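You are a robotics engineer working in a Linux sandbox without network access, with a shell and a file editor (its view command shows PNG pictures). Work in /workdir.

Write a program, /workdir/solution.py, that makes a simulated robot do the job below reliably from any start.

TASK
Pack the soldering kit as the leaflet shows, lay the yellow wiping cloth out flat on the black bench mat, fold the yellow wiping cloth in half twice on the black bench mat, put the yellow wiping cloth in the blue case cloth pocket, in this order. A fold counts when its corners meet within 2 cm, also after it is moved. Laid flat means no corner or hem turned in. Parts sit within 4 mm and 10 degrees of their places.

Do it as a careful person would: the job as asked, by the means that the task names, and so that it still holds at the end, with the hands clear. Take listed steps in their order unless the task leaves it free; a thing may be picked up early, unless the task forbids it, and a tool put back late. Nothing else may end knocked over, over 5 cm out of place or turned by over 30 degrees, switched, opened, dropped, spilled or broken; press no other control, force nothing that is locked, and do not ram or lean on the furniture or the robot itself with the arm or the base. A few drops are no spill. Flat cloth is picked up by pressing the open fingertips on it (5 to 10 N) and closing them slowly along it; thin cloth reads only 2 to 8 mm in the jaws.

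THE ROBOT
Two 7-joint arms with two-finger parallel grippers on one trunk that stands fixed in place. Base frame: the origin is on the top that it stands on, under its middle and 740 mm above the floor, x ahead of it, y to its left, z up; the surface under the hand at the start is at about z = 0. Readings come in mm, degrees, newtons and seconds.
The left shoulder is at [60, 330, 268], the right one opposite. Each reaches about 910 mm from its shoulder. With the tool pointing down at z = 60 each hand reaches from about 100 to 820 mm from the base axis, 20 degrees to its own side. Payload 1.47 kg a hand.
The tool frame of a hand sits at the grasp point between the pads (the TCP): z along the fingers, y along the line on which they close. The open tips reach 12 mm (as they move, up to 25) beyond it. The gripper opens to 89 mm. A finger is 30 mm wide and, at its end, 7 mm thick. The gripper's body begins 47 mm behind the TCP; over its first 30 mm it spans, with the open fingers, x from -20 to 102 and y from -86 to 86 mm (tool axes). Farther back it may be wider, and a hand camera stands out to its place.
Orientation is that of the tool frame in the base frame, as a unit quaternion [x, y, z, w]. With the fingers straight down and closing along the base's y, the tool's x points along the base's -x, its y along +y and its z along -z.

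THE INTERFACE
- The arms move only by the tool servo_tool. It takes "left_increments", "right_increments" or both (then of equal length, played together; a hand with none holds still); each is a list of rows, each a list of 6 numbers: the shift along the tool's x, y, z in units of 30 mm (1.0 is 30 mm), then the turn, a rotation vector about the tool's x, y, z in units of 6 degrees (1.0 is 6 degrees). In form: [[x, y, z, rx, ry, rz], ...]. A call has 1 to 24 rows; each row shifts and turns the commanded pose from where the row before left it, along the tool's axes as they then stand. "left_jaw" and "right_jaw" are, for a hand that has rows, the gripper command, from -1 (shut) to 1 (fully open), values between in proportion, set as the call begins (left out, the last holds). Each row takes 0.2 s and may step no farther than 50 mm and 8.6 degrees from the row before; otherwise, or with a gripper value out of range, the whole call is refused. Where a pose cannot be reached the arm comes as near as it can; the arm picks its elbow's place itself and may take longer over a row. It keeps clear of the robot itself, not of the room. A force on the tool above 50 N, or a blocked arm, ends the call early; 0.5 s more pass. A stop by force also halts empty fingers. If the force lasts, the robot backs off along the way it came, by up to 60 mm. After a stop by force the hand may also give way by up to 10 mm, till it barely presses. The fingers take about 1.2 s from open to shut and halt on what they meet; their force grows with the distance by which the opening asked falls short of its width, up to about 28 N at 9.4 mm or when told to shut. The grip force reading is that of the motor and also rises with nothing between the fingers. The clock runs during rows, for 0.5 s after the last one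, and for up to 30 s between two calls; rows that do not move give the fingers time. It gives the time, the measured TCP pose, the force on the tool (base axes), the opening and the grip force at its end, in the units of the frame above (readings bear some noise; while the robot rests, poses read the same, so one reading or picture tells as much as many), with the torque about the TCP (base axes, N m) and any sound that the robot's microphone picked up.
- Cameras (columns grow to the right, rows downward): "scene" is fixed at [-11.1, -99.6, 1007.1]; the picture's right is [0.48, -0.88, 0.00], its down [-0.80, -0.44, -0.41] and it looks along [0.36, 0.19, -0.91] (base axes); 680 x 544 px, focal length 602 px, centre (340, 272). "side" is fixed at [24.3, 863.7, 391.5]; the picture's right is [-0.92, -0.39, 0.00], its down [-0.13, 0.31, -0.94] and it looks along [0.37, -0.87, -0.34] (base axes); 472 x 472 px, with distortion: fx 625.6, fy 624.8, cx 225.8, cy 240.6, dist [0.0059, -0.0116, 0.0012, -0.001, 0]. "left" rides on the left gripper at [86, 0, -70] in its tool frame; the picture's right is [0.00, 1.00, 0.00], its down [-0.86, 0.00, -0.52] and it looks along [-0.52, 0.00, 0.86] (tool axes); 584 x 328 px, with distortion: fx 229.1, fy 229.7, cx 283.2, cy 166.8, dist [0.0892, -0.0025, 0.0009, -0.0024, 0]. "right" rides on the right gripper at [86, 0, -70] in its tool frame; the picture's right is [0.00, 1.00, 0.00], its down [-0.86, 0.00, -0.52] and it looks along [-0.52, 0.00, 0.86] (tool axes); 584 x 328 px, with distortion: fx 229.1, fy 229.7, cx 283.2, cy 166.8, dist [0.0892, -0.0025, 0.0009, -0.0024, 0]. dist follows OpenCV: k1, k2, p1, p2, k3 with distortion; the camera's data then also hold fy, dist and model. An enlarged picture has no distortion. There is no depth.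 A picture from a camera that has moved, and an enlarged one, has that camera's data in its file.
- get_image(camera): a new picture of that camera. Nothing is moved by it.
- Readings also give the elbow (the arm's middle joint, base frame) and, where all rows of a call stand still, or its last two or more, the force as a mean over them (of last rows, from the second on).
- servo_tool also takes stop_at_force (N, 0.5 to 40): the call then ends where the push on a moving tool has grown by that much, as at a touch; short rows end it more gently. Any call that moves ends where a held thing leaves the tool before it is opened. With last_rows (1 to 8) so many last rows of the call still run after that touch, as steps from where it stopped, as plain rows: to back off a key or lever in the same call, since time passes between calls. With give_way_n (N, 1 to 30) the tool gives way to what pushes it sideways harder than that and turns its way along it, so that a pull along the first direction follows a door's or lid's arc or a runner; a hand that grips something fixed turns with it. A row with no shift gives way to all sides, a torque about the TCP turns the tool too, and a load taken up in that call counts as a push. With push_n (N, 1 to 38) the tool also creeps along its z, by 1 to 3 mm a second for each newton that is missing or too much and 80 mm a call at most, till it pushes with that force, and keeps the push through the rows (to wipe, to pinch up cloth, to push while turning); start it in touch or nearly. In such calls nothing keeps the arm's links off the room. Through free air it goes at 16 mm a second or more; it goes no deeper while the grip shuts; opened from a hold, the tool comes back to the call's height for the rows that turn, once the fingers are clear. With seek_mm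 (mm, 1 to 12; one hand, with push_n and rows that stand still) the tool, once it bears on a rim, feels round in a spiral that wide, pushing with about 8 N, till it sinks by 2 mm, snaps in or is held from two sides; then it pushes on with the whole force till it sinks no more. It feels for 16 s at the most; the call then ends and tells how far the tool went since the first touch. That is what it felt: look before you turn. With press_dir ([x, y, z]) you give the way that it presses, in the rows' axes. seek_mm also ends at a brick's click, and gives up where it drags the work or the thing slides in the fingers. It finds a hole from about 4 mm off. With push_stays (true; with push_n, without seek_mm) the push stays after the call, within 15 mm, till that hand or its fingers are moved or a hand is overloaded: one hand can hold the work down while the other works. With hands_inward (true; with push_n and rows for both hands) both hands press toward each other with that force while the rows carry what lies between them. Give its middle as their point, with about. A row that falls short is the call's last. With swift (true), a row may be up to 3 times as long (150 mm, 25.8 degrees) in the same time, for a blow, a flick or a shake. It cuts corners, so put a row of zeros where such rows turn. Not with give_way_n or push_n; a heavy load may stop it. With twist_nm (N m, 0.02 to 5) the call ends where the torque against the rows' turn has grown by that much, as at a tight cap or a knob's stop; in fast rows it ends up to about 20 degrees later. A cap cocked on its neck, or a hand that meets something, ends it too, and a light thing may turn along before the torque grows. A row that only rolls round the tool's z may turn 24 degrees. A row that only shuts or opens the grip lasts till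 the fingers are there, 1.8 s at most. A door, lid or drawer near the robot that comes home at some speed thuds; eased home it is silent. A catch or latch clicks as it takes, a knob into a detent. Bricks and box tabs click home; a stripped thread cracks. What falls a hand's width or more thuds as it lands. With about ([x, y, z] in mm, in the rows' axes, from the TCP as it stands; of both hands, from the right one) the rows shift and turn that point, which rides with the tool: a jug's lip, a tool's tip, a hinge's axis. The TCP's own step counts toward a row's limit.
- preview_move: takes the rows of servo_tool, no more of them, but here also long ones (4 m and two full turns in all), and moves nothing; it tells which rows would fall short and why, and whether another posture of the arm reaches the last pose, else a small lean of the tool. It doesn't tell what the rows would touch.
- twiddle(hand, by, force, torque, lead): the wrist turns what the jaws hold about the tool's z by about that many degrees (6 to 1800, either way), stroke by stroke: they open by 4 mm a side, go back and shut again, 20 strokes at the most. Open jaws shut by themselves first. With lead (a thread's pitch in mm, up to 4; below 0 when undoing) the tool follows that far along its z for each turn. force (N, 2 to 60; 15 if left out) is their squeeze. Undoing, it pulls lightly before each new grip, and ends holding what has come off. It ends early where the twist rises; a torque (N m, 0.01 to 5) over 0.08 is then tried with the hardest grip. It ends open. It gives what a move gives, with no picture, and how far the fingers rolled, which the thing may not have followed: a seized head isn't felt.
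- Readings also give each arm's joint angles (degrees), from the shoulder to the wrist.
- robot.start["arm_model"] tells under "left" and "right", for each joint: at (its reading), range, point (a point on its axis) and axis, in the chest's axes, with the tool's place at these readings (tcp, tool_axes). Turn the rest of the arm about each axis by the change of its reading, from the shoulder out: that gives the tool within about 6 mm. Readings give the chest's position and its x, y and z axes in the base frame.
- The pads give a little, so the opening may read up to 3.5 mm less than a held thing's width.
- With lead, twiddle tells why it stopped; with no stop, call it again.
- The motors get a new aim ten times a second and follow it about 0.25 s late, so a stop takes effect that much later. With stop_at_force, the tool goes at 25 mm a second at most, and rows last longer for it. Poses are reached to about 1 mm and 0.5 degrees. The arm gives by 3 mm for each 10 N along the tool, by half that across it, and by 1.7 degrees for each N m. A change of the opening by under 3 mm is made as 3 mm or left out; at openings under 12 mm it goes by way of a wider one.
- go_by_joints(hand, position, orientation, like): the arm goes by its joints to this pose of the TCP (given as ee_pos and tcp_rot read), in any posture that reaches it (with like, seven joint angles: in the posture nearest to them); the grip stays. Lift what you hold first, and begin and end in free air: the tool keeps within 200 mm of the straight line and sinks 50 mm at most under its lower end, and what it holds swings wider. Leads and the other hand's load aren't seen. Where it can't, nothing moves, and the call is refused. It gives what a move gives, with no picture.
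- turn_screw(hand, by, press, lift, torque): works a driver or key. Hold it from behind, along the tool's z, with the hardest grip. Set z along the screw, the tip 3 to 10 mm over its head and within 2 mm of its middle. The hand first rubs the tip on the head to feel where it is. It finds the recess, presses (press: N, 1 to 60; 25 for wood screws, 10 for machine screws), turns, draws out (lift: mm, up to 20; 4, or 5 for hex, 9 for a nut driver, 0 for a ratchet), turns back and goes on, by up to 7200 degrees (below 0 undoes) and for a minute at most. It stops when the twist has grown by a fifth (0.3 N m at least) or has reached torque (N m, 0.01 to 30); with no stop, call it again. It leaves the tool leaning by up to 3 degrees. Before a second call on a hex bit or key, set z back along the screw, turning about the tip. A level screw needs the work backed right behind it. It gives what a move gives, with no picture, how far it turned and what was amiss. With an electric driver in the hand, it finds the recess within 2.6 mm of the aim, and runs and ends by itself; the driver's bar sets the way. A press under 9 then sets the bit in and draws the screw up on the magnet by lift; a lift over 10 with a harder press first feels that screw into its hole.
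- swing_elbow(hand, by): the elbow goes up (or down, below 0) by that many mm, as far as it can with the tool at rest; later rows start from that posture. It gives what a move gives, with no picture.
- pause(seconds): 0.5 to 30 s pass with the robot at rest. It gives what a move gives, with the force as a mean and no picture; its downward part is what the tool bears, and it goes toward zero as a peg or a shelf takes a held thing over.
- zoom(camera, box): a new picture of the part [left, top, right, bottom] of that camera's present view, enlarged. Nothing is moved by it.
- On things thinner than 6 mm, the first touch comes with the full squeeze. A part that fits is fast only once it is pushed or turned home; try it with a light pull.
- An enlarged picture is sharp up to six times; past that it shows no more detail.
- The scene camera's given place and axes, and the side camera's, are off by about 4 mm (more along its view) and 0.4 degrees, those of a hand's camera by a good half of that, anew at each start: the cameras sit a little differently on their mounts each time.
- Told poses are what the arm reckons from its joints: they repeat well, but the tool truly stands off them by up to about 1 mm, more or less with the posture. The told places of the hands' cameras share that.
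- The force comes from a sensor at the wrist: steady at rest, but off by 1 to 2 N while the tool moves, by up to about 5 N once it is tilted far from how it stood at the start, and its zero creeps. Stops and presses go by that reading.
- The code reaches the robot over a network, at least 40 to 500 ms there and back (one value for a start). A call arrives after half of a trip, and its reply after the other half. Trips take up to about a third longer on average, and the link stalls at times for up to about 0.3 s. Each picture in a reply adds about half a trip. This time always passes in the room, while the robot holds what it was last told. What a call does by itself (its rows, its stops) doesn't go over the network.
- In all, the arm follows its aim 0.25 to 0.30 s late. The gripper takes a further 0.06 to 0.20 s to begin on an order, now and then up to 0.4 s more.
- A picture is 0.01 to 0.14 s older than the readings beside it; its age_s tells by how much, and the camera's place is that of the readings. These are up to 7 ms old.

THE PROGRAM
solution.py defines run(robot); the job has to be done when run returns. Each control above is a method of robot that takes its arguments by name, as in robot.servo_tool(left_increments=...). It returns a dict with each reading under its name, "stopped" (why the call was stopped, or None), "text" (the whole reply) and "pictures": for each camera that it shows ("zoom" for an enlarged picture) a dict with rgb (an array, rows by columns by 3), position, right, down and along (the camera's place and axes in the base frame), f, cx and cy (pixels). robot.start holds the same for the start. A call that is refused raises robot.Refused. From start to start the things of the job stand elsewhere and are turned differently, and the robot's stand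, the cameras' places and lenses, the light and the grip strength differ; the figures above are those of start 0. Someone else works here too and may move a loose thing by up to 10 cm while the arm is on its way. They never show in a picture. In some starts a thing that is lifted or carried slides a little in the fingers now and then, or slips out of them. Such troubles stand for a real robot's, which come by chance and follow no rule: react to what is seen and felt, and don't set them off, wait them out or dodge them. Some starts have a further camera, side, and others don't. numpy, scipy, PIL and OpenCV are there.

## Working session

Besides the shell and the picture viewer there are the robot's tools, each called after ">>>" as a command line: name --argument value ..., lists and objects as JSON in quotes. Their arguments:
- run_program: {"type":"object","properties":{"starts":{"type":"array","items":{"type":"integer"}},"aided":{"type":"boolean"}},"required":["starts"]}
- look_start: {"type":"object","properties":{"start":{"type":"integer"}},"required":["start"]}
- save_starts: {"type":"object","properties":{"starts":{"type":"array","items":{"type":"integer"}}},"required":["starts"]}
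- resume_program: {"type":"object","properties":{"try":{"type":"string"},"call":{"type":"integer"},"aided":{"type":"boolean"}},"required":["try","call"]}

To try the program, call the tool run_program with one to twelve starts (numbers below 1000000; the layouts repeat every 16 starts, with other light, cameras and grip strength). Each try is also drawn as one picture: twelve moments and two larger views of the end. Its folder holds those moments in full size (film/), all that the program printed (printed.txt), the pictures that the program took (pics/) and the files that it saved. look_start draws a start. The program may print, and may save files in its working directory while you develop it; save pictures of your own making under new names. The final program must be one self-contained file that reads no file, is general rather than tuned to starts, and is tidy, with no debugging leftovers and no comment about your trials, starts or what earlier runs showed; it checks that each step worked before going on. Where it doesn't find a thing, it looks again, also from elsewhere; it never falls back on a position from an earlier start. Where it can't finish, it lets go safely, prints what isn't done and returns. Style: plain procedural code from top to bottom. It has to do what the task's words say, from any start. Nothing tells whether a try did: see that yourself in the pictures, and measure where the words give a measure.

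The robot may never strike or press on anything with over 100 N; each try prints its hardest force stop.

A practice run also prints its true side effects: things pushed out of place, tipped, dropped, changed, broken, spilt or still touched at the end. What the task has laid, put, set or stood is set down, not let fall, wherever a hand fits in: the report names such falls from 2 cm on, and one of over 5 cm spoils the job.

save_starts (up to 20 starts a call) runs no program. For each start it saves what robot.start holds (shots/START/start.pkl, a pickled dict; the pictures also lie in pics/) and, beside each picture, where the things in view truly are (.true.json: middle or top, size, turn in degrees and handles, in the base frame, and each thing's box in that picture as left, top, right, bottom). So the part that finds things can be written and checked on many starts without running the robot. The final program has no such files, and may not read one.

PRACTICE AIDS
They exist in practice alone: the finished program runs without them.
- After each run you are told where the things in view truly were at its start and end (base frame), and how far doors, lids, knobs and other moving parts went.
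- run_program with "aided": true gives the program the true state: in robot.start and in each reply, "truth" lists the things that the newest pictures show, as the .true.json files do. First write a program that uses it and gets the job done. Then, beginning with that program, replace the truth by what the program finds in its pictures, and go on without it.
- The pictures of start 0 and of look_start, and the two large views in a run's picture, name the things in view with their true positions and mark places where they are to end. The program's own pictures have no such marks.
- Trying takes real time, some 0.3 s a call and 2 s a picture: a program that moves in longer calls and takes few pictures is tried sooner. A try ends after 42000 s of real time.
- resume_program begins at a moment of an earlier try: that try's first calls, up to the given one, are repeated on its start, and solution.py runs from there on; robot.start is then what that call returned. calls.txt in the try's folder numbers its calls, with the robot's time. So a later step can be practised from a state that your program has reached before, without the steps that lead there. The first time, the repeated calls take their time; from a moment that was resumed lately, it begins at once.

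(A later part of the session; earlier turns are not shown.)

```bash
cd /workdir
cat src/f_pack.py
```

```text
# ---------------------------------------------------------------- taking a part from one place to another

HOVER = 60
GRIP_MARGIN = 14
RELEASE_MARGIN = 7


def grips(name, lying, tips):
    """The ways to hold a part down to a height on it: the tool's pose in the part's frame, the width and a cost."""
    x, y, _ = PARTS[name]['size']
    if lying:
        choices = [(0, tilt, y, abs(tilt - 67) / 5) for tilt in (67, 75)]
    elif is_round(name):
        choices = [(0, tilt, x, abs(tilt) / 4) for tilt in (0, 12, 28)]
    else:
        choices = [(90, tilt, x, abs(tilt) / 10) for tilt in (0, 20, -20)] + [(0, tilt, y, 5) for tilt in (0, 25)]
    return [(grip_at(name, yaw, tilt, width, tips - 2 * bool(tilt and not lying)), width, cost)
            for yaw, tilt, width, cost in choices]


def grip_at(name, yaw, tilt, width, tips):
    tip, sine, cosine = tip_reach(width), math.sin(math.radians(abs(tilt))), math.cos(math.radians(tilt))
    back = (tip - 9) * sine
    if tilt > 45:
        back = max(back, tip * sine + FINGER_HALF * cosine - (PARTS[name]['size'][0] / 2 - 2))
    height = tips + tip * cosine + FINGER_HALF * sine
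    return pose_of((*(turn('z', yaw) @ [back * np.sign(tilt), 0, height]), yaw, tilt, 0))


def alike(name, pose):
    """The poses in which an upright part looks the same."""
    spins = [0] if is_lying(pose) else range(0, 360, 15 if is_round(name) else 180)
    return [pose @ frame(rotation=turn('z', spin)) for spin in spins]


def with_part(name, grip, width):
    """The hand's boxes and one around the part that it holds."""
    points = apply(np.linalg.inv(grip), hull_of(name))
    return np.concatenate([hand_boxes(width), [[points.min(0), points.max(0)]]])


def arm_cost(hand, goal):
    """How awkward a stance is for the arm."""
    yaw, radius = SIDE[hand] * goal[3], np.linalg.norm(wrist_way(hand, goal))
    if not -25 < yaw < 250:
        return math.inf
    return max(0, 10 - yaw) / 15 + max(0, yaw - 110) / 60 + max(0, radius - 640) / 12 + max(0, 190 - radius) / 25


def roomy(poses, grip, width, points):
    """Those of a part's poses that leave room for the hand, each with a cost for how little."""
    boxes = hand_boxes(min(width, FULL_OPENING))
    rooms = [min(gap(frame((0, 0, lift)) @ pose @ grip, boxes, points) for lift in (8, 35)) for pose in poses]
    return [(pose, 12 * max(0, 1 - room / 12) ** 2) for pose, room in zip(poses, rooms) if room > 1.5]


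def plan_transfer(job, name, targets, holds, rim):
    """Chooses a hand, a hold and routes that take a part to one of the targets, over a rim of some height."""
    part = levelled(name, job['parts'][name])
    points = obstacles(job, but=name)
    options = []
    for grip, width, grip_cost in holds:
        starts = roomy(alike(name, part), grip, width + GRIP_MARGIN, points)
        ends = roomy(targets, grip, width + RELEASE_MARGIN, points[points[:, 2] > rim])
        for hand, (start, start_cost), (target, end_cost) in itertools.product(HANDS, starts, ends):
            pick, place = stance_of(start @ grip, hand), stance_of(target @ grip, hand)
            cost = (grip_cost + start_cost + end_cost + arm_cost(hand, pick) + arm_cost(hand, place)
                    + abs(pick[3] - place[3]) / 150 + (stance(job, hand)[2] > 350)
                    + 3 * sum(np.abs(pick - failed).max() < 20 for failed in job['failed picks']))
            if place[4] > 45:
                cost += 4 * (1 + pose_of(place)[1, 2] * SIDE[hand])
            options.append(dict(cost=cost, hand=hand, grip=grip, width=width, pick=pick, place=place, target=target,
                                rise=rim - apply(target, hull_of(name))[:, 2].min() + 14))
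    options = sorted((plan for plan in options if plan['cost'] < math.inf), key=lambda plan: plan['cost'])
    for hand in dict.fromkeys(plan['hand'] for plan in options):
        park(job, [other(hand)])
        plan = first_workable(job, name, [plan for plan in options if plan['hand'] == hand])
        if plan:
            log(name, hand, round(plan['cost'], 1), plan['pick'], plan['place'], [round(way[2]) for way in plan['carry']])
            return plan
    log('NO WAY', name, len(options))
    return None


def first_workable(job, name, options):
    """The first of one hand's options that its arm can carry out, with its routes."""
    approaches, beyond = {}, set()
    vias = apply(job['case'], [(x, -CASE_HALF[1] - 45, 0) for x in (-140, 60)])[:, :2]
    for plan in options:
        hand, pick, place = plan['hand'], plan['pick'], plan['place']
        start, end = [tuple(np.round(each)) for each in (pick, place)]
        if end in beyond or len(beyond) + len(approaches) > 12:
            continue
        if start not in approaches:
            boxes = hand_boxes(min(plan['width'] + GRIP_MARGIN, FULL_OPENING))
            ways = routes(hand, stance(job, hand), pick + HOVER * UP, boxes, obstacles(job))
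            approaches[start] = first_in_reach(job, hand, ways, after=[pick])
        if approaches[start]:
            boxes = with_part(name, plan['grip'], plan['width'])
            ways = routes(hand, pick, place + plan['rise'] * UP, boxes, obstacles(job, but=name), vias)
            carry = first_in_reach(job, hand, ways, [*approaches[start], pick], [place])
            if carry:
                return {**plan, 'approach': approaches[start], 'carry': carry}
            beyond.add(end)
    return None


def close_view(job, hand, name, pose):
    size = np.array(PARTS[name]['size'])
    return take(job, hand, block_around(pose, size[:2] / 2 + 14, size[2]))


def holds(job, plan):
    return -8 < opening(job, plan['hand']) - plan['width'] < 3


def pick_up(job, name, plan):
    """Goes to the part, looks at it once more and grips it. Returns whether it is held."""
    hand, width = plan['hand'], plan['width']
    spread = min(width + GRIP_MARGIN, FULL_OPENING)
    set_jaws(job, [hand], spread)
    if not go_along(job, hand, plan['approach']):
        return False
    view = take(job, hand)
    if not track(job, view, name):
        survey_parts(job, loose(job))
        return False
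    for each in loose(job):
        if each != name:
            track(job, view, each, least=.65)
    part = min(alike(name, levelled(name, job['parts'][name])),
               key=lambda pose: np.abs(pose @ plan['grip'] - pose_of(plan['pick']))[:3, :3].sum())
    pick = stance_of(part @ plan['grip'], hand)
    room = gap(pose_of(pick + 8 * UP), hand_boxes(spread), obstacles(job, but=name))
    if np.abs(pick - plan['pick']).max() > 15 or room < .5 or not go_along(job, hand, [pick + (HOVER - 5) * UP]):
        return False
    stopped = move(job, {hand: pick}, stop_at_force=6)
    there, sure = refit(close_view(job, hand, name, part), name, part, 5)
    log('  before grip', bool(stopped), sure, (there - part)[:3, 3])
    if not stopped and sure > .2 and np.linalg.norm((there - part)[:3, 3]) < 4:
        set_jaws(job, [hand], width - 11)
        if holds(job, plan):
            part[:2, 3] = (tool(job, hand) @ np.linalg.inv(plan['grip']))[:2, 3]
            fitted, sure = refit(close_view(job, hand, name, part), name, part, 2.5)
            log('  gripped', sure, np.linalg.inv(part)[:3] @ fitted[:, 3], opening(job, hand))
            plan['rest'] = fitted if sure > .3 else part
            plan['grip'] = np.linalg.inv(plan['rest']) @ tool(job, hand)
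            return True
        set_jaws(job, [hand], spread)
    move(job, {hand: pick + HOVER * UP})
    return False


def fetch(job, name, plan):
    """Picks a part up and carries it over its target. Returns whether it is held there."""
    hand = plan['hand']
    if not pick_up(job, name, plan):
        log('  not picked', job['reading']['stopped'], opening(job, hand))
        job['failed picks'].append(plan['pick'])
        return False
    lifted = stance(job, hand)
    lifted[2] = plan['carry'][0][2]
    if go_along(job, hand, [lifted, *plan['carry'][1:]], 150) and holds(job, plan):
        return True
    give_up(job, name, plan)
    return False


def give_up(job, name, plan):
    """Sets a part back where it was taken from, or else looks where it fell."""
    hand = plan['hand']
    log('LOST', name, opening(job, hand), stance(job, hand))
    job['failed picks'].append(plan['pick'])
    if holds(job, plan):
        above = stance_of(plan['rest'] @ plan['grip'], hand) + 25 * UP
        boxes = with_part(name, plan['grip'], plan['width'])
        way = first_in_reach(job, hand, routes(hand, stance(job, hand), above, boxes, obstacles(job, but=name)))
        if way and go_along(job, hand, way, 150):
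            return set_down(job, name, plan, plan['rest'])
    if holds(job, plan):
        raise Unfinished(f'the {name} could not be set down again')
    job['dropped'].add(name)
    survey_parts(job, loose(job))


def creep(job, hand, goal, force):
    """Goes slowly to a stance, till the hand meets something."""
    here = stance(job, hand)
    count = math.ceil(np.linalg.norm((goal - here)[:3]) / 2 + .01)
    return follow(job, {hand: np.linspace(here, goal, count + 1)[1:]}, stop_at_force=force)


def set_down(job, name, plan, pose):
    hand = plan['hand']
    creep(job, hand, stance_of(pose @ plan['grip'], hand) - 6 * UP, 4)
    let_part_go(job, name, plan, pose)


def let_part_go(job, name, plan, pose):
    """Opens the fingers a little and draws them off a part that rests in this pose."""
    hand = plan['hand']
    set_jaws(job, [hand], plan['width'] + RELEASE_MARGIN)
    job['parts'][name] = pose
    here = stance(job, hand)
    if here[4] > 45:
        away = np.r_[-45 * tool(job, hand)[:3, 2], 0, 0, 0]
    else:
        away = (apply(pose, hull_of(name))[:, 2].max() + 15 - here[2] + tip_reach(plan['width'])) * UP
    move(job, {hand: here + away}, 100)


def free_spot(job, name):
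    """The place on the mat that is farthest from other things."""
    spots = apply(job['mat'], lattice(range(-60, 61, 15), range(-90, 121, 15), [0]))
    points = obstacles(job, but=name)
    rooms = np.linalg.norm(spots[:, None, :2] - points[:, :2], axis=2).min(1)
    return np.r_[spots[rooms.argmax(), :2], MAT_TOP]


def shift(job, name):
    """Moves a part to a free place on the mat and, if it has tipped over, stands it up. Returns whether there is a way."""
    x, _, z = PARTS[name]['size']
    lying = is_lying(job['parts'][name])
    if is_brush(name):
        choices, headings = [(grip_at(name, 0, 90, x, 30), x, 0)], (120, 150, 180)
    else:
        choices, headings = grips(name, lying, max(z / 2 - 20, 1) if lying else PARTS[name]['tips']), range(0, 360, 15)
    posture, spot = postures(name, False)[0], frame(free_spot(job, name))
    targets = [levelled(name, spot @ resting(name, turn('z', each) @ posture)) for each in headings]
    plan = plan_transfer(job, name, targets, choices, MAT_TOP)
    if plan and fetch(job, name, plan):
        set_down(job, name, plan, plan['target'])
    return plan is not None


# ---------------------------------------------------------------- packing the kit

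# For each try at a recess: which of the grips that the picture allows to go by, and the offsets to feel at.
PROBES = ((0, [(0, 0), (1.6, 0), (-1.6, 0)]), (1, [(0, 0), (0, 1.5), (0, -1.5)]), (0, [(0, 0), (3.2, 0), (-3.2, 0)]))


def measure_in_hand(job, name, plan):
    """The tool's pose in the held part's frame if the part has stayed put, and if it has slid; the likelier first."""
    hand, grip = plan['hand'], plan['grip']
    expected = tool(job, hand) @ np.linalg.inv(grip)
    view = close_view(job, hand, name, expected)
    across = unit(grip[:3, 1] * [1, 1, 0])
    pads = frame(apply(grip, (0, 0, 8)), np.column_stack([np.cross(across, [0, 0, 1]), across, [0, 0, 1]]))
    sideways, highest = (np.arange(-6, 6.1), 7) if is_brush(name) else ([-.5, 0, .5], 2)
    slides = lattice(sideways, [-.6, 0, .6], np.arange(-11, highest + .1), [0], np.arange(-8, 8.1), [0])
    poses = expected @ pads @ nudge(slides) @ np.linalg.inv(pads)
    matches, sizes = outline_match(view, name, expected, poses), np.abs(slides) @ [1.5, 0, .5, 0, 1, 0]
    merits = matches - .03 * np.sqrt(sizes + 1)
    stayed, slid = np.where(sizes < 1.6, merits, -1).argmax(), merits.argmax()
    log('  in hand', matches[stayed], slides[stayed][[0, 2, 4]], matches[slid], slides[slid][[0, 2, 4]])
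    order = [slid, stayed] if matches[slid] > matches[stayed] + .075 else [stayed, slid]
    return np.linalg.inv(poses[order]) @ tool(job, hand)


def lower_in(job, hand, goal, depth, offsets):
    """Feels for the recess at these offsets from a stance that lies depth below its rim, and goes in."""
    for offset in offsets:
        aim = goal + np.r_[turn('z', goal[3])[:2, :2] @ offset, 0, 0, 0, 0]
        if move(job, {hand: aim + (depth + 5) * UP}, 60) or not arrived(job, {hand: aim + (depth + 5) * UP}):
            return False
        if not creep(job, hand, aim + max(depth - 6, 0) * UP, 3):
            stopped = move(job, {hand: aim}, stop_at_force=7)
            log('  lowered', offset, bool(stopped), stance(job, hand) - aim)
            if stance(job, hand)[2] < aim[2] + depth / 4:
                return True
        log('  rim', offset, stance(job, hand) - aim - depth * UP, job['reading'][hand + '_force'], job['reading'][hand + '_ft_torque'])
        move(job, {hand: np.r_[stance(job, hand)[:2], aim[2] + depth + 5, aim[3:]]}, 60)
    return False


def put_in(job, name, plan):
    """Lines the held part up with its recess, lowers it and lets go. Returns whether it went in."""
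    hand = plan['hand']
    target = np.linalg.inv(plan['case']) @ plan['target']
    for choice, offsets in PROBES:
        grip = measure_in_hand(job, name, plan)[choice]
        job['parts'][name] = tool(job, hand) @ np.linalg.inv(grip)
        case = track_case(job, take(job, hand), hand)
        if case is None:
            break
        goal = stance_of(case @ target @ grip, hand)
        tips = apply(pose_of(goal), box_corners(hand_boxes(plan['width'] + RELEASE_MARGIN)[[0, 3]]))[..., 2].min()
        short = max(0, foam_top(name) + case[2, 3] + 3 - tips)
        above = np.r_[goal[:2], stance(job, hand)[2], goal[3:]]
        went_in = lower_in(job, hand, goal + short * UP, foam_top(name) - CASE_FLOOR - short, offsets)
        if not holds(job, plan):
            break
        if went_in:
            let_part_go(job, name, plan, seat(name, job['case']))
            return True
        move(job, {hand: above})
    return False


def sits(job, view, name):
    """Whether a view shows the part in its recess."""
    target = seat(name, job['case'])
    pose, _, support = snap([view], part_edges(name), target, (2, 2, 2, 2, 2, 0), 3.5)
    log('  seated', support, np.linalg.inv(target)[:3] @ pose @ [0, 0, 20, 1], likeness(view, name, pose[None])[0])
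    return support > .2 and np.linalg.norm(apply(pose, (0, 0, 20)) - apply(target, (0, 0, 20))) < 8


def is_packed(job, name, hand):
    """Looks at a part that was let go in its recess, if need be a second time from above."""
    if sits(job, take(job, hand), name):
        return True
    park(job)
    return sits(job, take(job, 'scene', block_around(job['parts'][name], (60, 60), 120)), name)


def nearest_loose(job, name):
    own = apply(job['parts'][name], surface(name))
    others = [each for each in loose(job) if each != name and each in job['parts']]
    return min(others, default=name, key=lambda each: np.linalg.norm(
        own[:, None] - apply(job['parts'][each], surface(each)), axis=2).min())


def pack_part(job, name):
    job['failed picks'] = []
    for _ in range(9):
        if name not in job['parts'] and survey_parts(job, [name]):
            continue
        lying, plan = is_lying(job['parts'][name]), None
        if lying == is_brush(name):
            targets = alike(name, seat(name, job['case']))
            plan = plan_transfer(job, name, targets, grips(name, lying, PARTS[name]['tips']), foam_top(name))
        if plan is None:
            if not shift(job, name) and not shift(job, nearest_loose(job, name)):
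                survey_parts(job, loose(job))
            continue
        plan['case'] = job['case']
        if not fetch(job, name, plan):
            continue
        if not put_in(job, name, plan):
            give_up(job, name, plan)
            survey_parts(job, [name])
        elif is_packed(job, name, plan['hand']):
            job['packed'].append(name)
            return
        else:
            job['dropped'].add(name)
            del job['parts'][name]
    raise Unfinished(f'the {name} is not packed')


def pack_kit(job):
    survey_case(job)
    log('case', job['case'][:3, 3], heading(job['case']), [m[:3, 3] for m in job['mounts'].values()])
    log('missing', survey_parts(job, list(PARTS)))
    for name in PARTS:
        pack_part(job, name)
```

```bash
cd /workdir; for s in 2 13 31; do echo "== $s"; sed -E 's/^\[ *[0-9]+ +[0-9.]+ (#[0-9]+)\]/\1/; s/  +/ /g' runs/037_start$s/log.txt | grep -v rewind | tail -22 | cut -c1-200; done
```

```text
== 2
#107 OFF stopped in row 23 (right hand): the held thing left the tool; the commanded pose is now the measured one [297.6 172.6 173.5 -70. 46. 0.1] [314.5 229.2 173.6 -90.2 67. 0. ]
#107 LOST blue brush 10.9 [297.6 172.6 173.5 -70. 46. 0.1]
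#111 case 0.87 [ 0. 0.1 -1. ]
#112 NO WAY blue brush 0
#114 blue brush right 6.2 [254.6 193.1 29. -68.6 0. 0. ] [313.3 -42.3 29. -60. 0. 0. ] [67, 67, 43]
#121 before grip False 0.91 [-0.5 0.7 0.1]
#123 gripped 0.64 [-0. -1. 0.8] 22.1
#131 blue brush right 0.7 [304.1 -26.3 32.8 -60. -23. 0. ] [314.5 229.2 67.6 -90.2 67. 0. ] [174, 174, 114]
#135 not picked None 35.5
#137 blue brush right 3.6 [ 332.3 -72.2 32.8 -239.9 -23. 0. ] [314.5 229.2 67.6 -90.2 67. 0. ] [174, 174, 114]
#141 not picked None 35.5
#143 blue brush right 3.7 [305. -25.4 32.8 -60.1 -23. 0. ] [314.5 229.2 67.6 -90.2 67. 0. ] [174, 174, 114]
#147 not picked None 35.5
#149 blue brush right 6.6 [ 332.4 -72.3 32.8 -240. -23. 0. ] [314.5 229.2 67.6 -90.2 67. 0. ] [174, 174, 114]
#153 not picked None 35.5
#155 blue brush right 6.7 [304.8 -25.3 32.8 -60. -23. 0. ] [314.5 229.2 67.6 -90.2 67. 0. ] [174, 174, 114]
#159 not picked None 35.5
#161 blue brush right 9.6 [ 332.3 -72.7 32.8 -239.9 -23. 0. ] [314.5 229.2 67.6 -90.2 67. 0. ] [174, 174, 114]
#165 not picked None 35.5
#167 blue brush right 9.7 [304.7 -25.1 32.8 -60. -23. -0. ] [314.5 229.2 67.6 -90.2 67. 0. ] [174, 174, 114]
#171 not picked None 35.5
#171 NOT DONE the blue brush is not packed
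== 13
#61 case 0.95 [ 0.5 0. -0.4]
#64 lowered (0, 0) False [ 0.7 -0.2 0.4 -0.1 0.2 0.3]
#67 seated 0.76 [-0.3 -0.1 21.2] 0.6569744
#71 red brush right 2.8 [284.6 70.7 32.8 0.8 -23. -0. ] [314.5 273. 67.6 -89.7 67. 0. ] [138, 138, 114]
#76 not picked None 36.0
#78 red brush right 2.2 [ 339.3 69.3 32.8 -179.4 -23. -0. ] [314.5 273. 67.6 -89.7 67. 0. ] [138, 138, 114]
#82 not picked None 36.0
#84 red brush right 4.8 [284.5 70. 32.8 0.5 -23. 0. ] [314.5 273. 67.6 -89.7 67. 0. ] [138, 138, 114]
#88 not picked None 36.0
#90 red brush right 5.2 [ 339.4 69.3 32.8 -179.7 -23. 0. ] [314.5 273. 67.6 -89.7 67. 0. ] [138, 138, 114]
#94 not picked None 36.0
#96 red brush right 7.8 [284.8 70. 32.8 0.5 -23. 0. ] [314.5 273. 67.6 -89.7 67. 0. ] [138, 138, 114]
#100 not picked None 36.0
#105 red brush left 8.2 [339.4 69.4 32.8 180.3 -23. -0. ] [334.3 292.9 67.6 0.3 67. 0. ] [138, 138, 114]
#110 not picked None 35.6
#116 red brush right 11.8 [284.2 70.4 32.8 1. -23. 0. ] [314.5 273. 67.6 -89.7 67. 0. ] [138, 138, 114]
#121 not picked None 36.0
#123 red brush right 8.2 [ 339.8 69.3 32.8 -179.6 -23. 0. ] [314.5 273. 67.6 -89.7 67. 0. ] [138, 138, 114]
#127 not picked None 36.0
#129 red brush right 13.8 [284.6 70.1 32.8 0.5 -23. 0. ] [314.5 273. 67.6 -89.7 67. 0. ] [138, 138, 114]
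#133 not picked None 36.0
#133 NOT DONE the red brush is not packed
== 31
#85 case 0.94 [-0.1 -0.1 -4.7]
#88 gel bottle left 1.0 [425.8 39.7 66.5 15. 0. 0. ] [300.9 238.3 68.5 15.4 0. 0. ] [126, 126, 114]
#92 not picked None 46.4
#94 gel bottle left 0.0 [441.3 43. 66.5 45. 0. 0. ] [300.9 238.3 68.5 45.4 0. 0. ] [126, 126, 114]
#100 before grip False 0.85 [-0.3 -0.5 0. ]
#102 gripped 0.73 [-0.3 -0.9 0. ] 32.9
#106 in hand 0.7695258 [-0.5 1. 0. ] 0.7695258 [-0.5 1. 0. ]
#107 case 0.23 [1.9 4.4 1.1]
#107 LOST gel bottle 32.9 [300.6 238.8 114.2 45.6 0.2 -0.4]
#118 case 0.95 [-0. -0.1 -4.8]
#121 gel bottle left 1.0 [425.4 40.1 66.5 90. 0. 0. ] [300.9 238.3 68.5 90.4 0. 0. ] [126, 126, 114]
#125 not picked None 46.4
#127 gel bottle left 0.3 [441.4 42.6 66.5 120. 0. 0. ] [300.9 238.3 68.5 105.4 0. 0. ] [126, 126, 114]
#133 before grip False 0.24 [-0.2 -0. 0. ]
#135 gripped 0.3 [ 0.5 -0.7 0. ] 32.4
#139 in hand 0.77542627 [0. 1. 0.] 0.77542627 [0. 1. 0.]
#140 case 0.2 [4.8 3.9 0.9]
#140 LOST gel bottle 32.4 [301. 238.2 114.2 105.4 -0.1 0.1]
#151 case 0.94 [-0. -0.1 -4.9]
#154 gel bottle right 1.0 [ 425.5 39.3 66.5 -105. 0. 0. ] [ 300.9 238.3 68.5 -104.6 0. 0. ] [126, 126, 114]
#158 not picked None 47.2
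#158 NOT DONE the gel bottle is not packed
```

```bash
cd /workdir; ls; wc -l src/*; cat src/a_head* src/b_vision*
```

```text
bak
build.sh
cl.sh
cl2.sh
cl3.sh
cl4.sh
col.py
dev.py
dry.py
e0.py
e1.py
e10.py
e11.py
e12.py
e13.py
e14.py
e1c.py
e2.py
e3.py
e4.py
e5.py
e6.py
e7.py
e8.py
e9z.py
ed.py
ex.sh
exp.py
fitcase.py
h14.py
lib0.py
mock.py
mont.py
pics
plan.py
qc.py
res.sh
rr.py
runs
shots
solution.py
sp.py
spc.sh
src
start0
t1.py
t10.py
t11.py
t2.py
t20.py
t21.py
t22.py
t23.py
t24.py
t25.py
t26.py
t27.py
t28.py
t3.py
t30.py
t31.py
t32.py
t33.py
t34.py
t35.py
t36.py
t4.py
t5.py
t6.py
t7.py
t8.py
t9.py
truth.py
v
vis0.py
  145 src/a_head.py
  230 src/b_vision.py
  171 src/c_find.py
  272 src/d_motion.py
  150 src/e_look.py
  358 src/f_pack.py
  368 src/g_cloth.py
   39 src/y_run.py
   44 src/z_dev.py
 1777 total
"""Packs the soldering kit, lays the wiping cloth flat, folds it twice and stows it.

Lengths are in mm and angles in degrees. A thing's pose is a 4 x 4 matrix. A hand's
stance is (x, y, z, yaw, tilt, roll): at zero the fingers point down and the hand camera
is on the robot's side; a positive tilt raises the camera.
"""
import functools
import itertools
import math

import cv2
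import numpy as np
from scipy.ndimage import gaussian_filter1d, map_coordinates
from scipy.optimize import least_squares
from scipy.spatial.transform import Rotation


# ---------------------------------------------------------------- geometry

def turn(axis, degrees):
    return Rotation.from_euler(axis, degrees, degrees=True).as_matrix()


def frame(place=(0, 0, 0), rotation=np.eye(3)):
    pose = np.eye(4)
    pose[:3, :3], pose[:3, 3] = rotation, place
    return pose


def apply(pose, points):
    return np.asarray(points, float) @ pose[:3, :3].T + pose[:3, 3]


def nudge(steps):
    """The pose for a small shift and rotation vector, or the poses for rows of them."""
    poses = np.zeros(steps.shape[:-1] + (4, 4)) + np.eye(4)
    poses[..., :3, :3] = Rotation.from_rotvec(steps[..., 3:], degrees=True).as_matrix()
    poses[..., :3, 3] = steps[..., :3]
    return poses


def heading(pose):
    return math.degrees(math.atan2(pose[1, 0], pose[0, 0]))


def unit(vectors):
    return vectors / (np.linalg.norm(vectors, axis=-1, keepdims=True) + 1e-9)


def lattice(*axes):
    return np.stack(np.meshgrid(*axes, indexing='ij'), -1).reshape(-1, len(axes)).astype(float)


def lathe(*rings):
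    """Vertices of a round body from its (height, radius) rings."""
    a = np.linspace(0, 2 * np.pi, 32, endpoint=False)
    return np.vstack([np.c_[r * np.cos(a), r * np.sin(a), 0 * a + z] for z, r in rings])


def brick(x, y, z):
    """Vertices of a box that stands on the origin."""
    return lattice([-x / 2, x / 2], [-y / 2, y / 2], [0, z])


def block_around(pose, half, height):
    return apply(pose, brick(2 * half[0], 2 * half[1], height))


# ---------------------------------------------------------------- the things of the job

# Each part: its coloured convex pieces, its size, its recess in the case and the height
# on it that the fingertips reach down to. They are listed in the leaflet's order.
PARTS = {
    'gel bottle': dict(
        pieces=[('blue', lathe((62, 11), (75, 11), (76, 10))),
                ('white', lathe((0, 15.7), (1, 16.5), (57, 16.5), (62, 11.5)))],
        size=(33, 33, 76), recess=(-30.2, 12.9, 18.2), tips=40),
    'gas can': dict(
        pieces=[('orange', lathe((0, 18.8), (1, 19.7), (84, 19.7), (90, 14))),
                ('black', lathe((90, 12.4), (105, 12.4), (106, 11.4)))],
        size=(40, 40, 106), recess=(-30.2, 73.9, 21.3), tips=55),
    'red brush': dict(
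        pieces=[('red', lathe((0, 9.7), (2, 11.2), (69, 11.2), (72, 9))), ('steel', lathe((96, 8.2), (120, 8.2)))],
        size=(22, 22, 120), recess=(-30.2, -38.1, 12.2), tips=40),
    'blue brush': dict(
        pieces=[('blue', lathe((0, 9.7), (2, 11.2), (69, 11.2), (72, 9))), ('steel', lathe((96, 10.4), (120, 10.4)))],
        size=(22, 22, 120), recess=(-30.2, -82, 12.2), tips=40),
    'tape spool': dict(
        pieces=[('white', lathe((22, 20.8), (23.2, 20.8), (24, 20))), ('red', lathe((2, 20.4), (22, 20.4))),
                ('black', lathe((24, 11.4)))],
        size=(41, 41, 24), recess=(-92.2, -73, 22.1), tips=12),
    'solder reel': dict(
        pieces=[('green', lathe((39, 23.3), (41, 23.3), (42, 22.3))), ('green', lathe((0, 23.2), (3, 23.2)))],
        size=(47, 47, 42), recess=(-92.2, -4.1, 24.7), tips=18),
    'flux tin': dict(
        pieces=[('ochre', lathe((23, 26.2), (30, 26.2), (31, 25.2)))],
        size=(52, 52, 31), recess=(-92.2, 69.8, 27.4), tips=15),
    'olive box': dict(
        pieces=[('tan', brick(31.6, 55.6, 27.8))],
        size=(32, 56, 28), recess=(-149.1, -55, 17.5, 29.5), tips=14),
    'abrasive block': dict(
        pieces=[('brown', brick(31.4, 77.4, 25.7))],
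        size=(32, 78, 26), recess=(-149.1, 47.8, 17.5, 40.5), tips=13),
}
BRUSH_HANDLE = 72
CASE_HALF = (180, 110)
CASE_WALL = 4
CASE_RIM = 38
CASE_FLOOR = 4
HIGH_FOAM, LOW_FOAM = 36, 18
HIGH_FOAM_X = (-57.4, -3.4)
MAT_HALF = (167.5, 190)
MAT_TOP = 2

# Each colour's hue and its tolerance.
COLOURS = {'orange': (26, 10), 'red': (2, 13), 'brown': (10, 13), 'tan': (36, 11), 'ochre': (42, 9),
           'yellow': (48, 11), 'green': (140, 28), 'blue': (218, 20)}


def is_round(name):
    return len(PARTS[name]['recess']) == 3


def is_brush(name):
    return name.endswith('brush')


def is_lying(pose):
    return abs(pose[2, 2]) < .5


def foam_top(name):
    return HIGH_FOAM if PARTS[name]['recess'][0] > HIGH_FOAM_X[0] else LOW_FOAM


def seat(name, case):
    """The pose of a part when it sits in its recess."""
    return case @ frame((*PARTS[name]['recess'][:2], CASE_FLOOR))


def hull_of(name):
    """Vertices of the plain solid that encloses a part."""
    x, y, z = PARTS[name]['size']
    return lathe((0, x / 2), (z, x / 2)) if is_round(name) else brick(x, y, z)


# ---------------------------------------------------------------- pictures

def white_gains(rgb):
    """Channel gains that turn a camera's greys neutral."""
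    pixels = rgb.reshape(-1, 3)[::7].astype(float) + 1
    gains = np.ones(3)
    for share in (50, 40, 30):
        lit = pixels[(pixels.max(1) > 60) & (pixels.max(1) < 245)]
        tint = np.ptp(lit * gains, axis=1) / lit.max(1)
        grey = lit[tint <= np.percentile(tint, share)]
        gains = np.median(grey.mean(1, keepdims=True) / grey, 0)
    return gains


def prepare(picture, gains, mount):
    """A view: the picture in neutral colours, with its camera's corrected pose."""
    view = {key: picture[key] for key in ('f', 'cx', 'cy')}
    view['fy'] = picture.get('fy', picture['f'])
    view['dist'] = picture.get('dist', np.zeros(5))
    axes = np.column_stack([picture['right'], picture['down'], picture['along']])
    view['pose'] = frame(picture['position'], axes) @ mount
    view['rgb'] = cv2.GaussianBlur((picture['rgb'] * gains).astype(np.float32), (0, 0), 0.8)
    view['masks'] = {}
    return view


def project(view, points, camera=None):
    camera = view['pose'] if camera is None else camera
    local = (np.asarray(points, float) - camera[:3, 3]) @ camera[:3, :3]
    depth = np.maximum(local[..., 2], 1)
    x, y = np.clip(local[..., 0] / depth, -3, 3), np.clip(local[..., 1] / depth, -3, 3)
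    k1, k2, p1, p2, k3 = view['dist']
    r2 = x * x + y * y
    radial = 1 + r2 * (k1 + r2 * (k2 + r2 * k3))
    u = x * radial + 2 * p1 * x * y + p2 * (r2 + 2 * x * x)
    v = y * radial + p1 * (r2 + 2 * y * y) + 2 * p2 * x * y
    return np.stack([view['f'] * u + view['cx'], view['fy'] * v + view['cy']], -1)


def in_view(view, pixels, margin=2):
    return ((pixels > margin) & (pixels < np.array(view['rgb'].shape[1::-1]) - margin)).all(-1)


def pixels_per_mm(view, points):
    return view['f'] / np.maximum((points - view['pose'][:3, 3]) @ view['pose'][:3, 2], 20)


def ramp(value, middle, width):
    return np.clip((value - middle) / width + 0.5, 0, 1)


def mask(view, colour):
    """How much each pixel has the colour; a clear difference amounts to about 1."""
    if colour not in view['masks']:
        rgb = view['rgb']
        top, low = rgb.max(2), rgb.min(2)
        if colour in ('white', 'steel'):
            value = np.log(low + 10) / 1.3
        elif colour == 'black':
            value = -np.log(top + 10) / 1.3
        elif colour == 'mat':
            value = ramp(-top / (np.percentile(top, 6) + 5), -1.4, .4)
        elif colour == 'not foam':
            red = rgb[..., 0] - 0.6 * np.maximum(rgb[..., 2] - rgb[..., 0], 0)
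            value = -np.sqrt(np.maximum(red, 14)) / 3.5
        else:
            hue, tolerance = COLOURS[colour]
            off = np.abs((cv2.cvtColor(rgb, cv2.COLOR_RGB2HSV)[..., 0] - hue + 180) % 360 - 180)
            value = ramp(-off, -tolerance, 6) * ramp((top - low) / (top + 40), .26, .16)
        view['masks'][colour] = value.astype(np.float32)
    return view['masks'][colour]


def sample(image, pixels):
    return map_coordinates(image, [pixels[..., 1] - .5, pixels[..., 0] - .5], order=1, mode='nearest')


def bench_map(view, image, corner, shape, step, height):
    """The picture laid onto a level plane: rows run along x and columns along y."""
    points = lattice(np.arange(shape[0]) * step + corner[0], np.arange(shape[1]) * step + corner[1], [height])
    pixels = project(view, points)
    return (sample(image, pixels) * in_view(view, pixels)).reshape(shape).astype(np.float32)


def cover(view, solids):
    """The pixels that these convex solids hide."""
    hidden = np.zeros(view['rgb'].shape[:2], np.float32)
    for vertices in solids:
        cv2.fillConvexPoly(hidden, cv2.convexHull(project(view, vertices).astype(np.int32)), 1)
    return hidden


# ---------------------------------------------------------------- fitting models to edges

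def outline(view, pose, vertices):
    """Points along a convex solid's outline (own frame), with outward normals in the picture."""
    pixels = project(view, apply(pose, vertices)).astype(np.float32)
    ring = cv2.convexHull(pixels, returnPoints=False)[:, 0]
    ring = np.r_[ring, ring[0]]
    along = np.r_[0, np.cumsum(np.linalg.norm(np.diff(vertices[ring], axis=0), axis=1))]
    marks = np.arange(1, along[-1], 2.0)
    if not len(marks):
        return np.empty((0, 3)), np.empty((0, 2))
    points, ahead = (np.column_stack([np.interp(marks + shift, along, axis, period=along[-1])
                                      for axis in vertices[ring].T]) for shift in (-0.2, 0.2))
    here = project(view, apply(pose, points))
    normals = unit(project(view, apply(pose, ahead)) - here) @ [[0, -1], [1, 0]]
    return points, normals * np.sign(((here - pixels.mean(0)) * normals).sum(1, keepdims=True))


def part_edges(name):
    """A function that lists the part's visible edges as (colour, points, normals)."""
    def edges(view, pose):
        pieces = sorted(PARTS[name]['pieces'],
                        key=lambda piece: np.linalg.norm(apply(pose, piece[1].mean(0)) - view['pose'][:3, 3]))
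        found = []
        for index, (colour, vertices) in enumerate(pieces):
            points, normals = outline(view, pose, vertices)
            pixels = project(view, apply(pose, points))
            free = sample(cover(view, [apply(pose, near) for _, near in pieces[:index]]), pixels) < .5
            found.append((colour, points[free], normals[free]))
        return found
    return edges


def level_edges(colour, points, outward, solids=()):
    """The same for level edges; outward points away from the colour."""
    def edges(view, pose):
        here = project(view, apply(pose, points))
        normals = unit(project(view, apply(pose, points + np.cross(outward, [0, 0, 1]))) - here) @ [[0, -1], [1, 0]]
        normals *= np.sign(((project(view, apply(pose, points + outward)) - here) * normals).sum(1, keepdims=True))
        free = sample(cv2.dilate(cover(view, solids), np.ones((7, 7))), here) < .5
        return [(colour, points[free], normals[free])]
    return edges


def rectangle(x, y, half_x, half_y, z, count=10):
    """Points on a level rectangle's sides, and their outward directions."""
    t = np.linspace(-.85, .85, count)
    sides = [(np.c_[0 * t + s, t], [s, 0, 0]) for s in (-1, 1)] + [(np.c_[t, 0 * t + s], [0, s, 0]) for s in (-1, 1)]
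    points = np.vstack([np.c_[side * [half_x, half_y] + [x, y], 0 * t + z] for side, _ in sides])
    return points, np.repeat([way for _, way in sides], count, 0).astype(float)


def case_edges(solids=()):
    """The rims of the recesses and of the foam."""
    points, outward = [], []
    for name, part in PARTS.items():
        x, y, *half = part['recess']
        if is_round(name):
            spokes = lathe((0, 1))
            rim = spokes * half[0] + [x, y, foam_top(name)], spokes
        else:
            rim = rectangle(x, y, *half, foam_top(name))
        points.append(rim[0])
        outward.append(rim[1])
    inner_x, inner_y = np.array(CASE_HALF) - CASE_WALL
    step, pocket = HIGH_FOAM_X
    for near, far, z in ((-inner_x, step, LOW_FOAM), (step, pocket, HIGH_FOAM)):
        rim, ways = rectangle((near + far) / 2, 0, (far - near) / 2, inner_y, z, 14)
        keep = np.abs(rim[:, 0] - step) > 1
        points.append(rim[keep])
        outward.append(-ways[keep])
    return level_edges('not foam', np.vstack(points), np.vstack(outward), solids)


def match_edges(view, pose, edges, reach):
    """Where the picture shows each model edge, within reach (mm) of where it is expected."""
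    steps = np.linspace(-1, 1, 41)
    found, expected = [], 0
    for colour, points, normals in edges(view, pose):
        world = apply(pose, points)
        scale = pixels_per_mm(view, world)
        span = np.maximum(reach * scale, 2.5)
        here = project(view, world)
        lines = here[:, None] + normals[:, None] * (span[:, None] * steps)[..., None]
        seen = in_view(view, lines).all(1)
        way = normals[:, None]
        gap = way * np.maximum(2.5, .12 * span)[:, None, None]
        fall = sample(mask(view, colour), lines - gap) - sample(mask(view, colour), lines + gap)
        fall = np.abs(fall) if colour == 'steel' else fall
        gap = way * np.maximum(.7, .04 * span)[:, None, None]
        contrast = np.linalg.norm([sample(channel, lines - gap) - sample(channel, lines + gap)
                                   for channel in view['rgb'].transpose(2, 0, 1)], axis=0)
        merit = gaussian_filter1d(np.clip(fall, 0, .4) * contrast, 1, axis=1) * (1 - .3 * steps ** 2)
        best = merit.argmax(1)
        rows = np.arange(len(points))
        good = seen & (fall[rows, best] > .15) & (best > 0) & (best < len(steps) - 1)
        found.append((points[good], lines[rows, best][good], (normals / scale[:, None])[good]))
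        expected += seen.sum()
    return [np.concatenate(column) for column in zip(*found)], expected


def snap(views, edges, pose, freedom, reach, mount_freedom=(0,) * 6, pivot=np.eye(4)):
    """Fits a model to the edges in some views of one camera.

    freedom tells how far the pose may be off along and about the axes of a pivot on the model,
    mount_freedom the same for the camera. Returns the pose, the camera's correction and the share of
    the model's edges that the pictures bear out.
    """
    spread = np.r_[freedom, mount_freedom].astype(float)
    free = spread > 0

    def unpack(x):
        step = np.zeros(12)
        step[free] = x * spread[free]
        return pose @ pivot @ nudge(step[:6]) @ np.linalg.inv(pivot), nudge(step[6:])

    def misfit(x, matches):
        fitted, mount = unpack(x)
        return np.concatenate([((project(view, apply(fitted, points), view['pose'] @ mount) - pixels) * normals).sum(1)
                               for view, ((points, pixels, normals), _) in zip(views, matches)])

    x = np.zeros(free.sum())
    for window in [reach] + [w for w in (10, 7, 5, 3.5, 2.5, 1.5) if w <= reach] + [1.5]:
        fitted, mount = unpack(x)
        matches = [match_edges({**view, 'pose': view['pose'] @ mount}, fitted, edges, window) for view in views]
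        if sum(len(match[0][0]) for match in matches) < 12:
            return pose, np.eye(4), 0.0
        soft = window / 5

        def residuals(x):
            off = misfit(x, matches)
            return np.r_[np.sign(off) * np.sqrt(np.log1p((off / soft) ** 2)), x]
        x = least_squares(residuals, x, diff_step=None, max_nfev=25).x
    tolerance = max(0.7, 0.8 / float(pixels_per_mm(views[0], pose[:3, 3])))
    support = (np.abs(misfit(x, matches)) < tolerance).sum() / max(sum(match[1] for match in matches), 30)
    return (*unpack(x), float(support))
```

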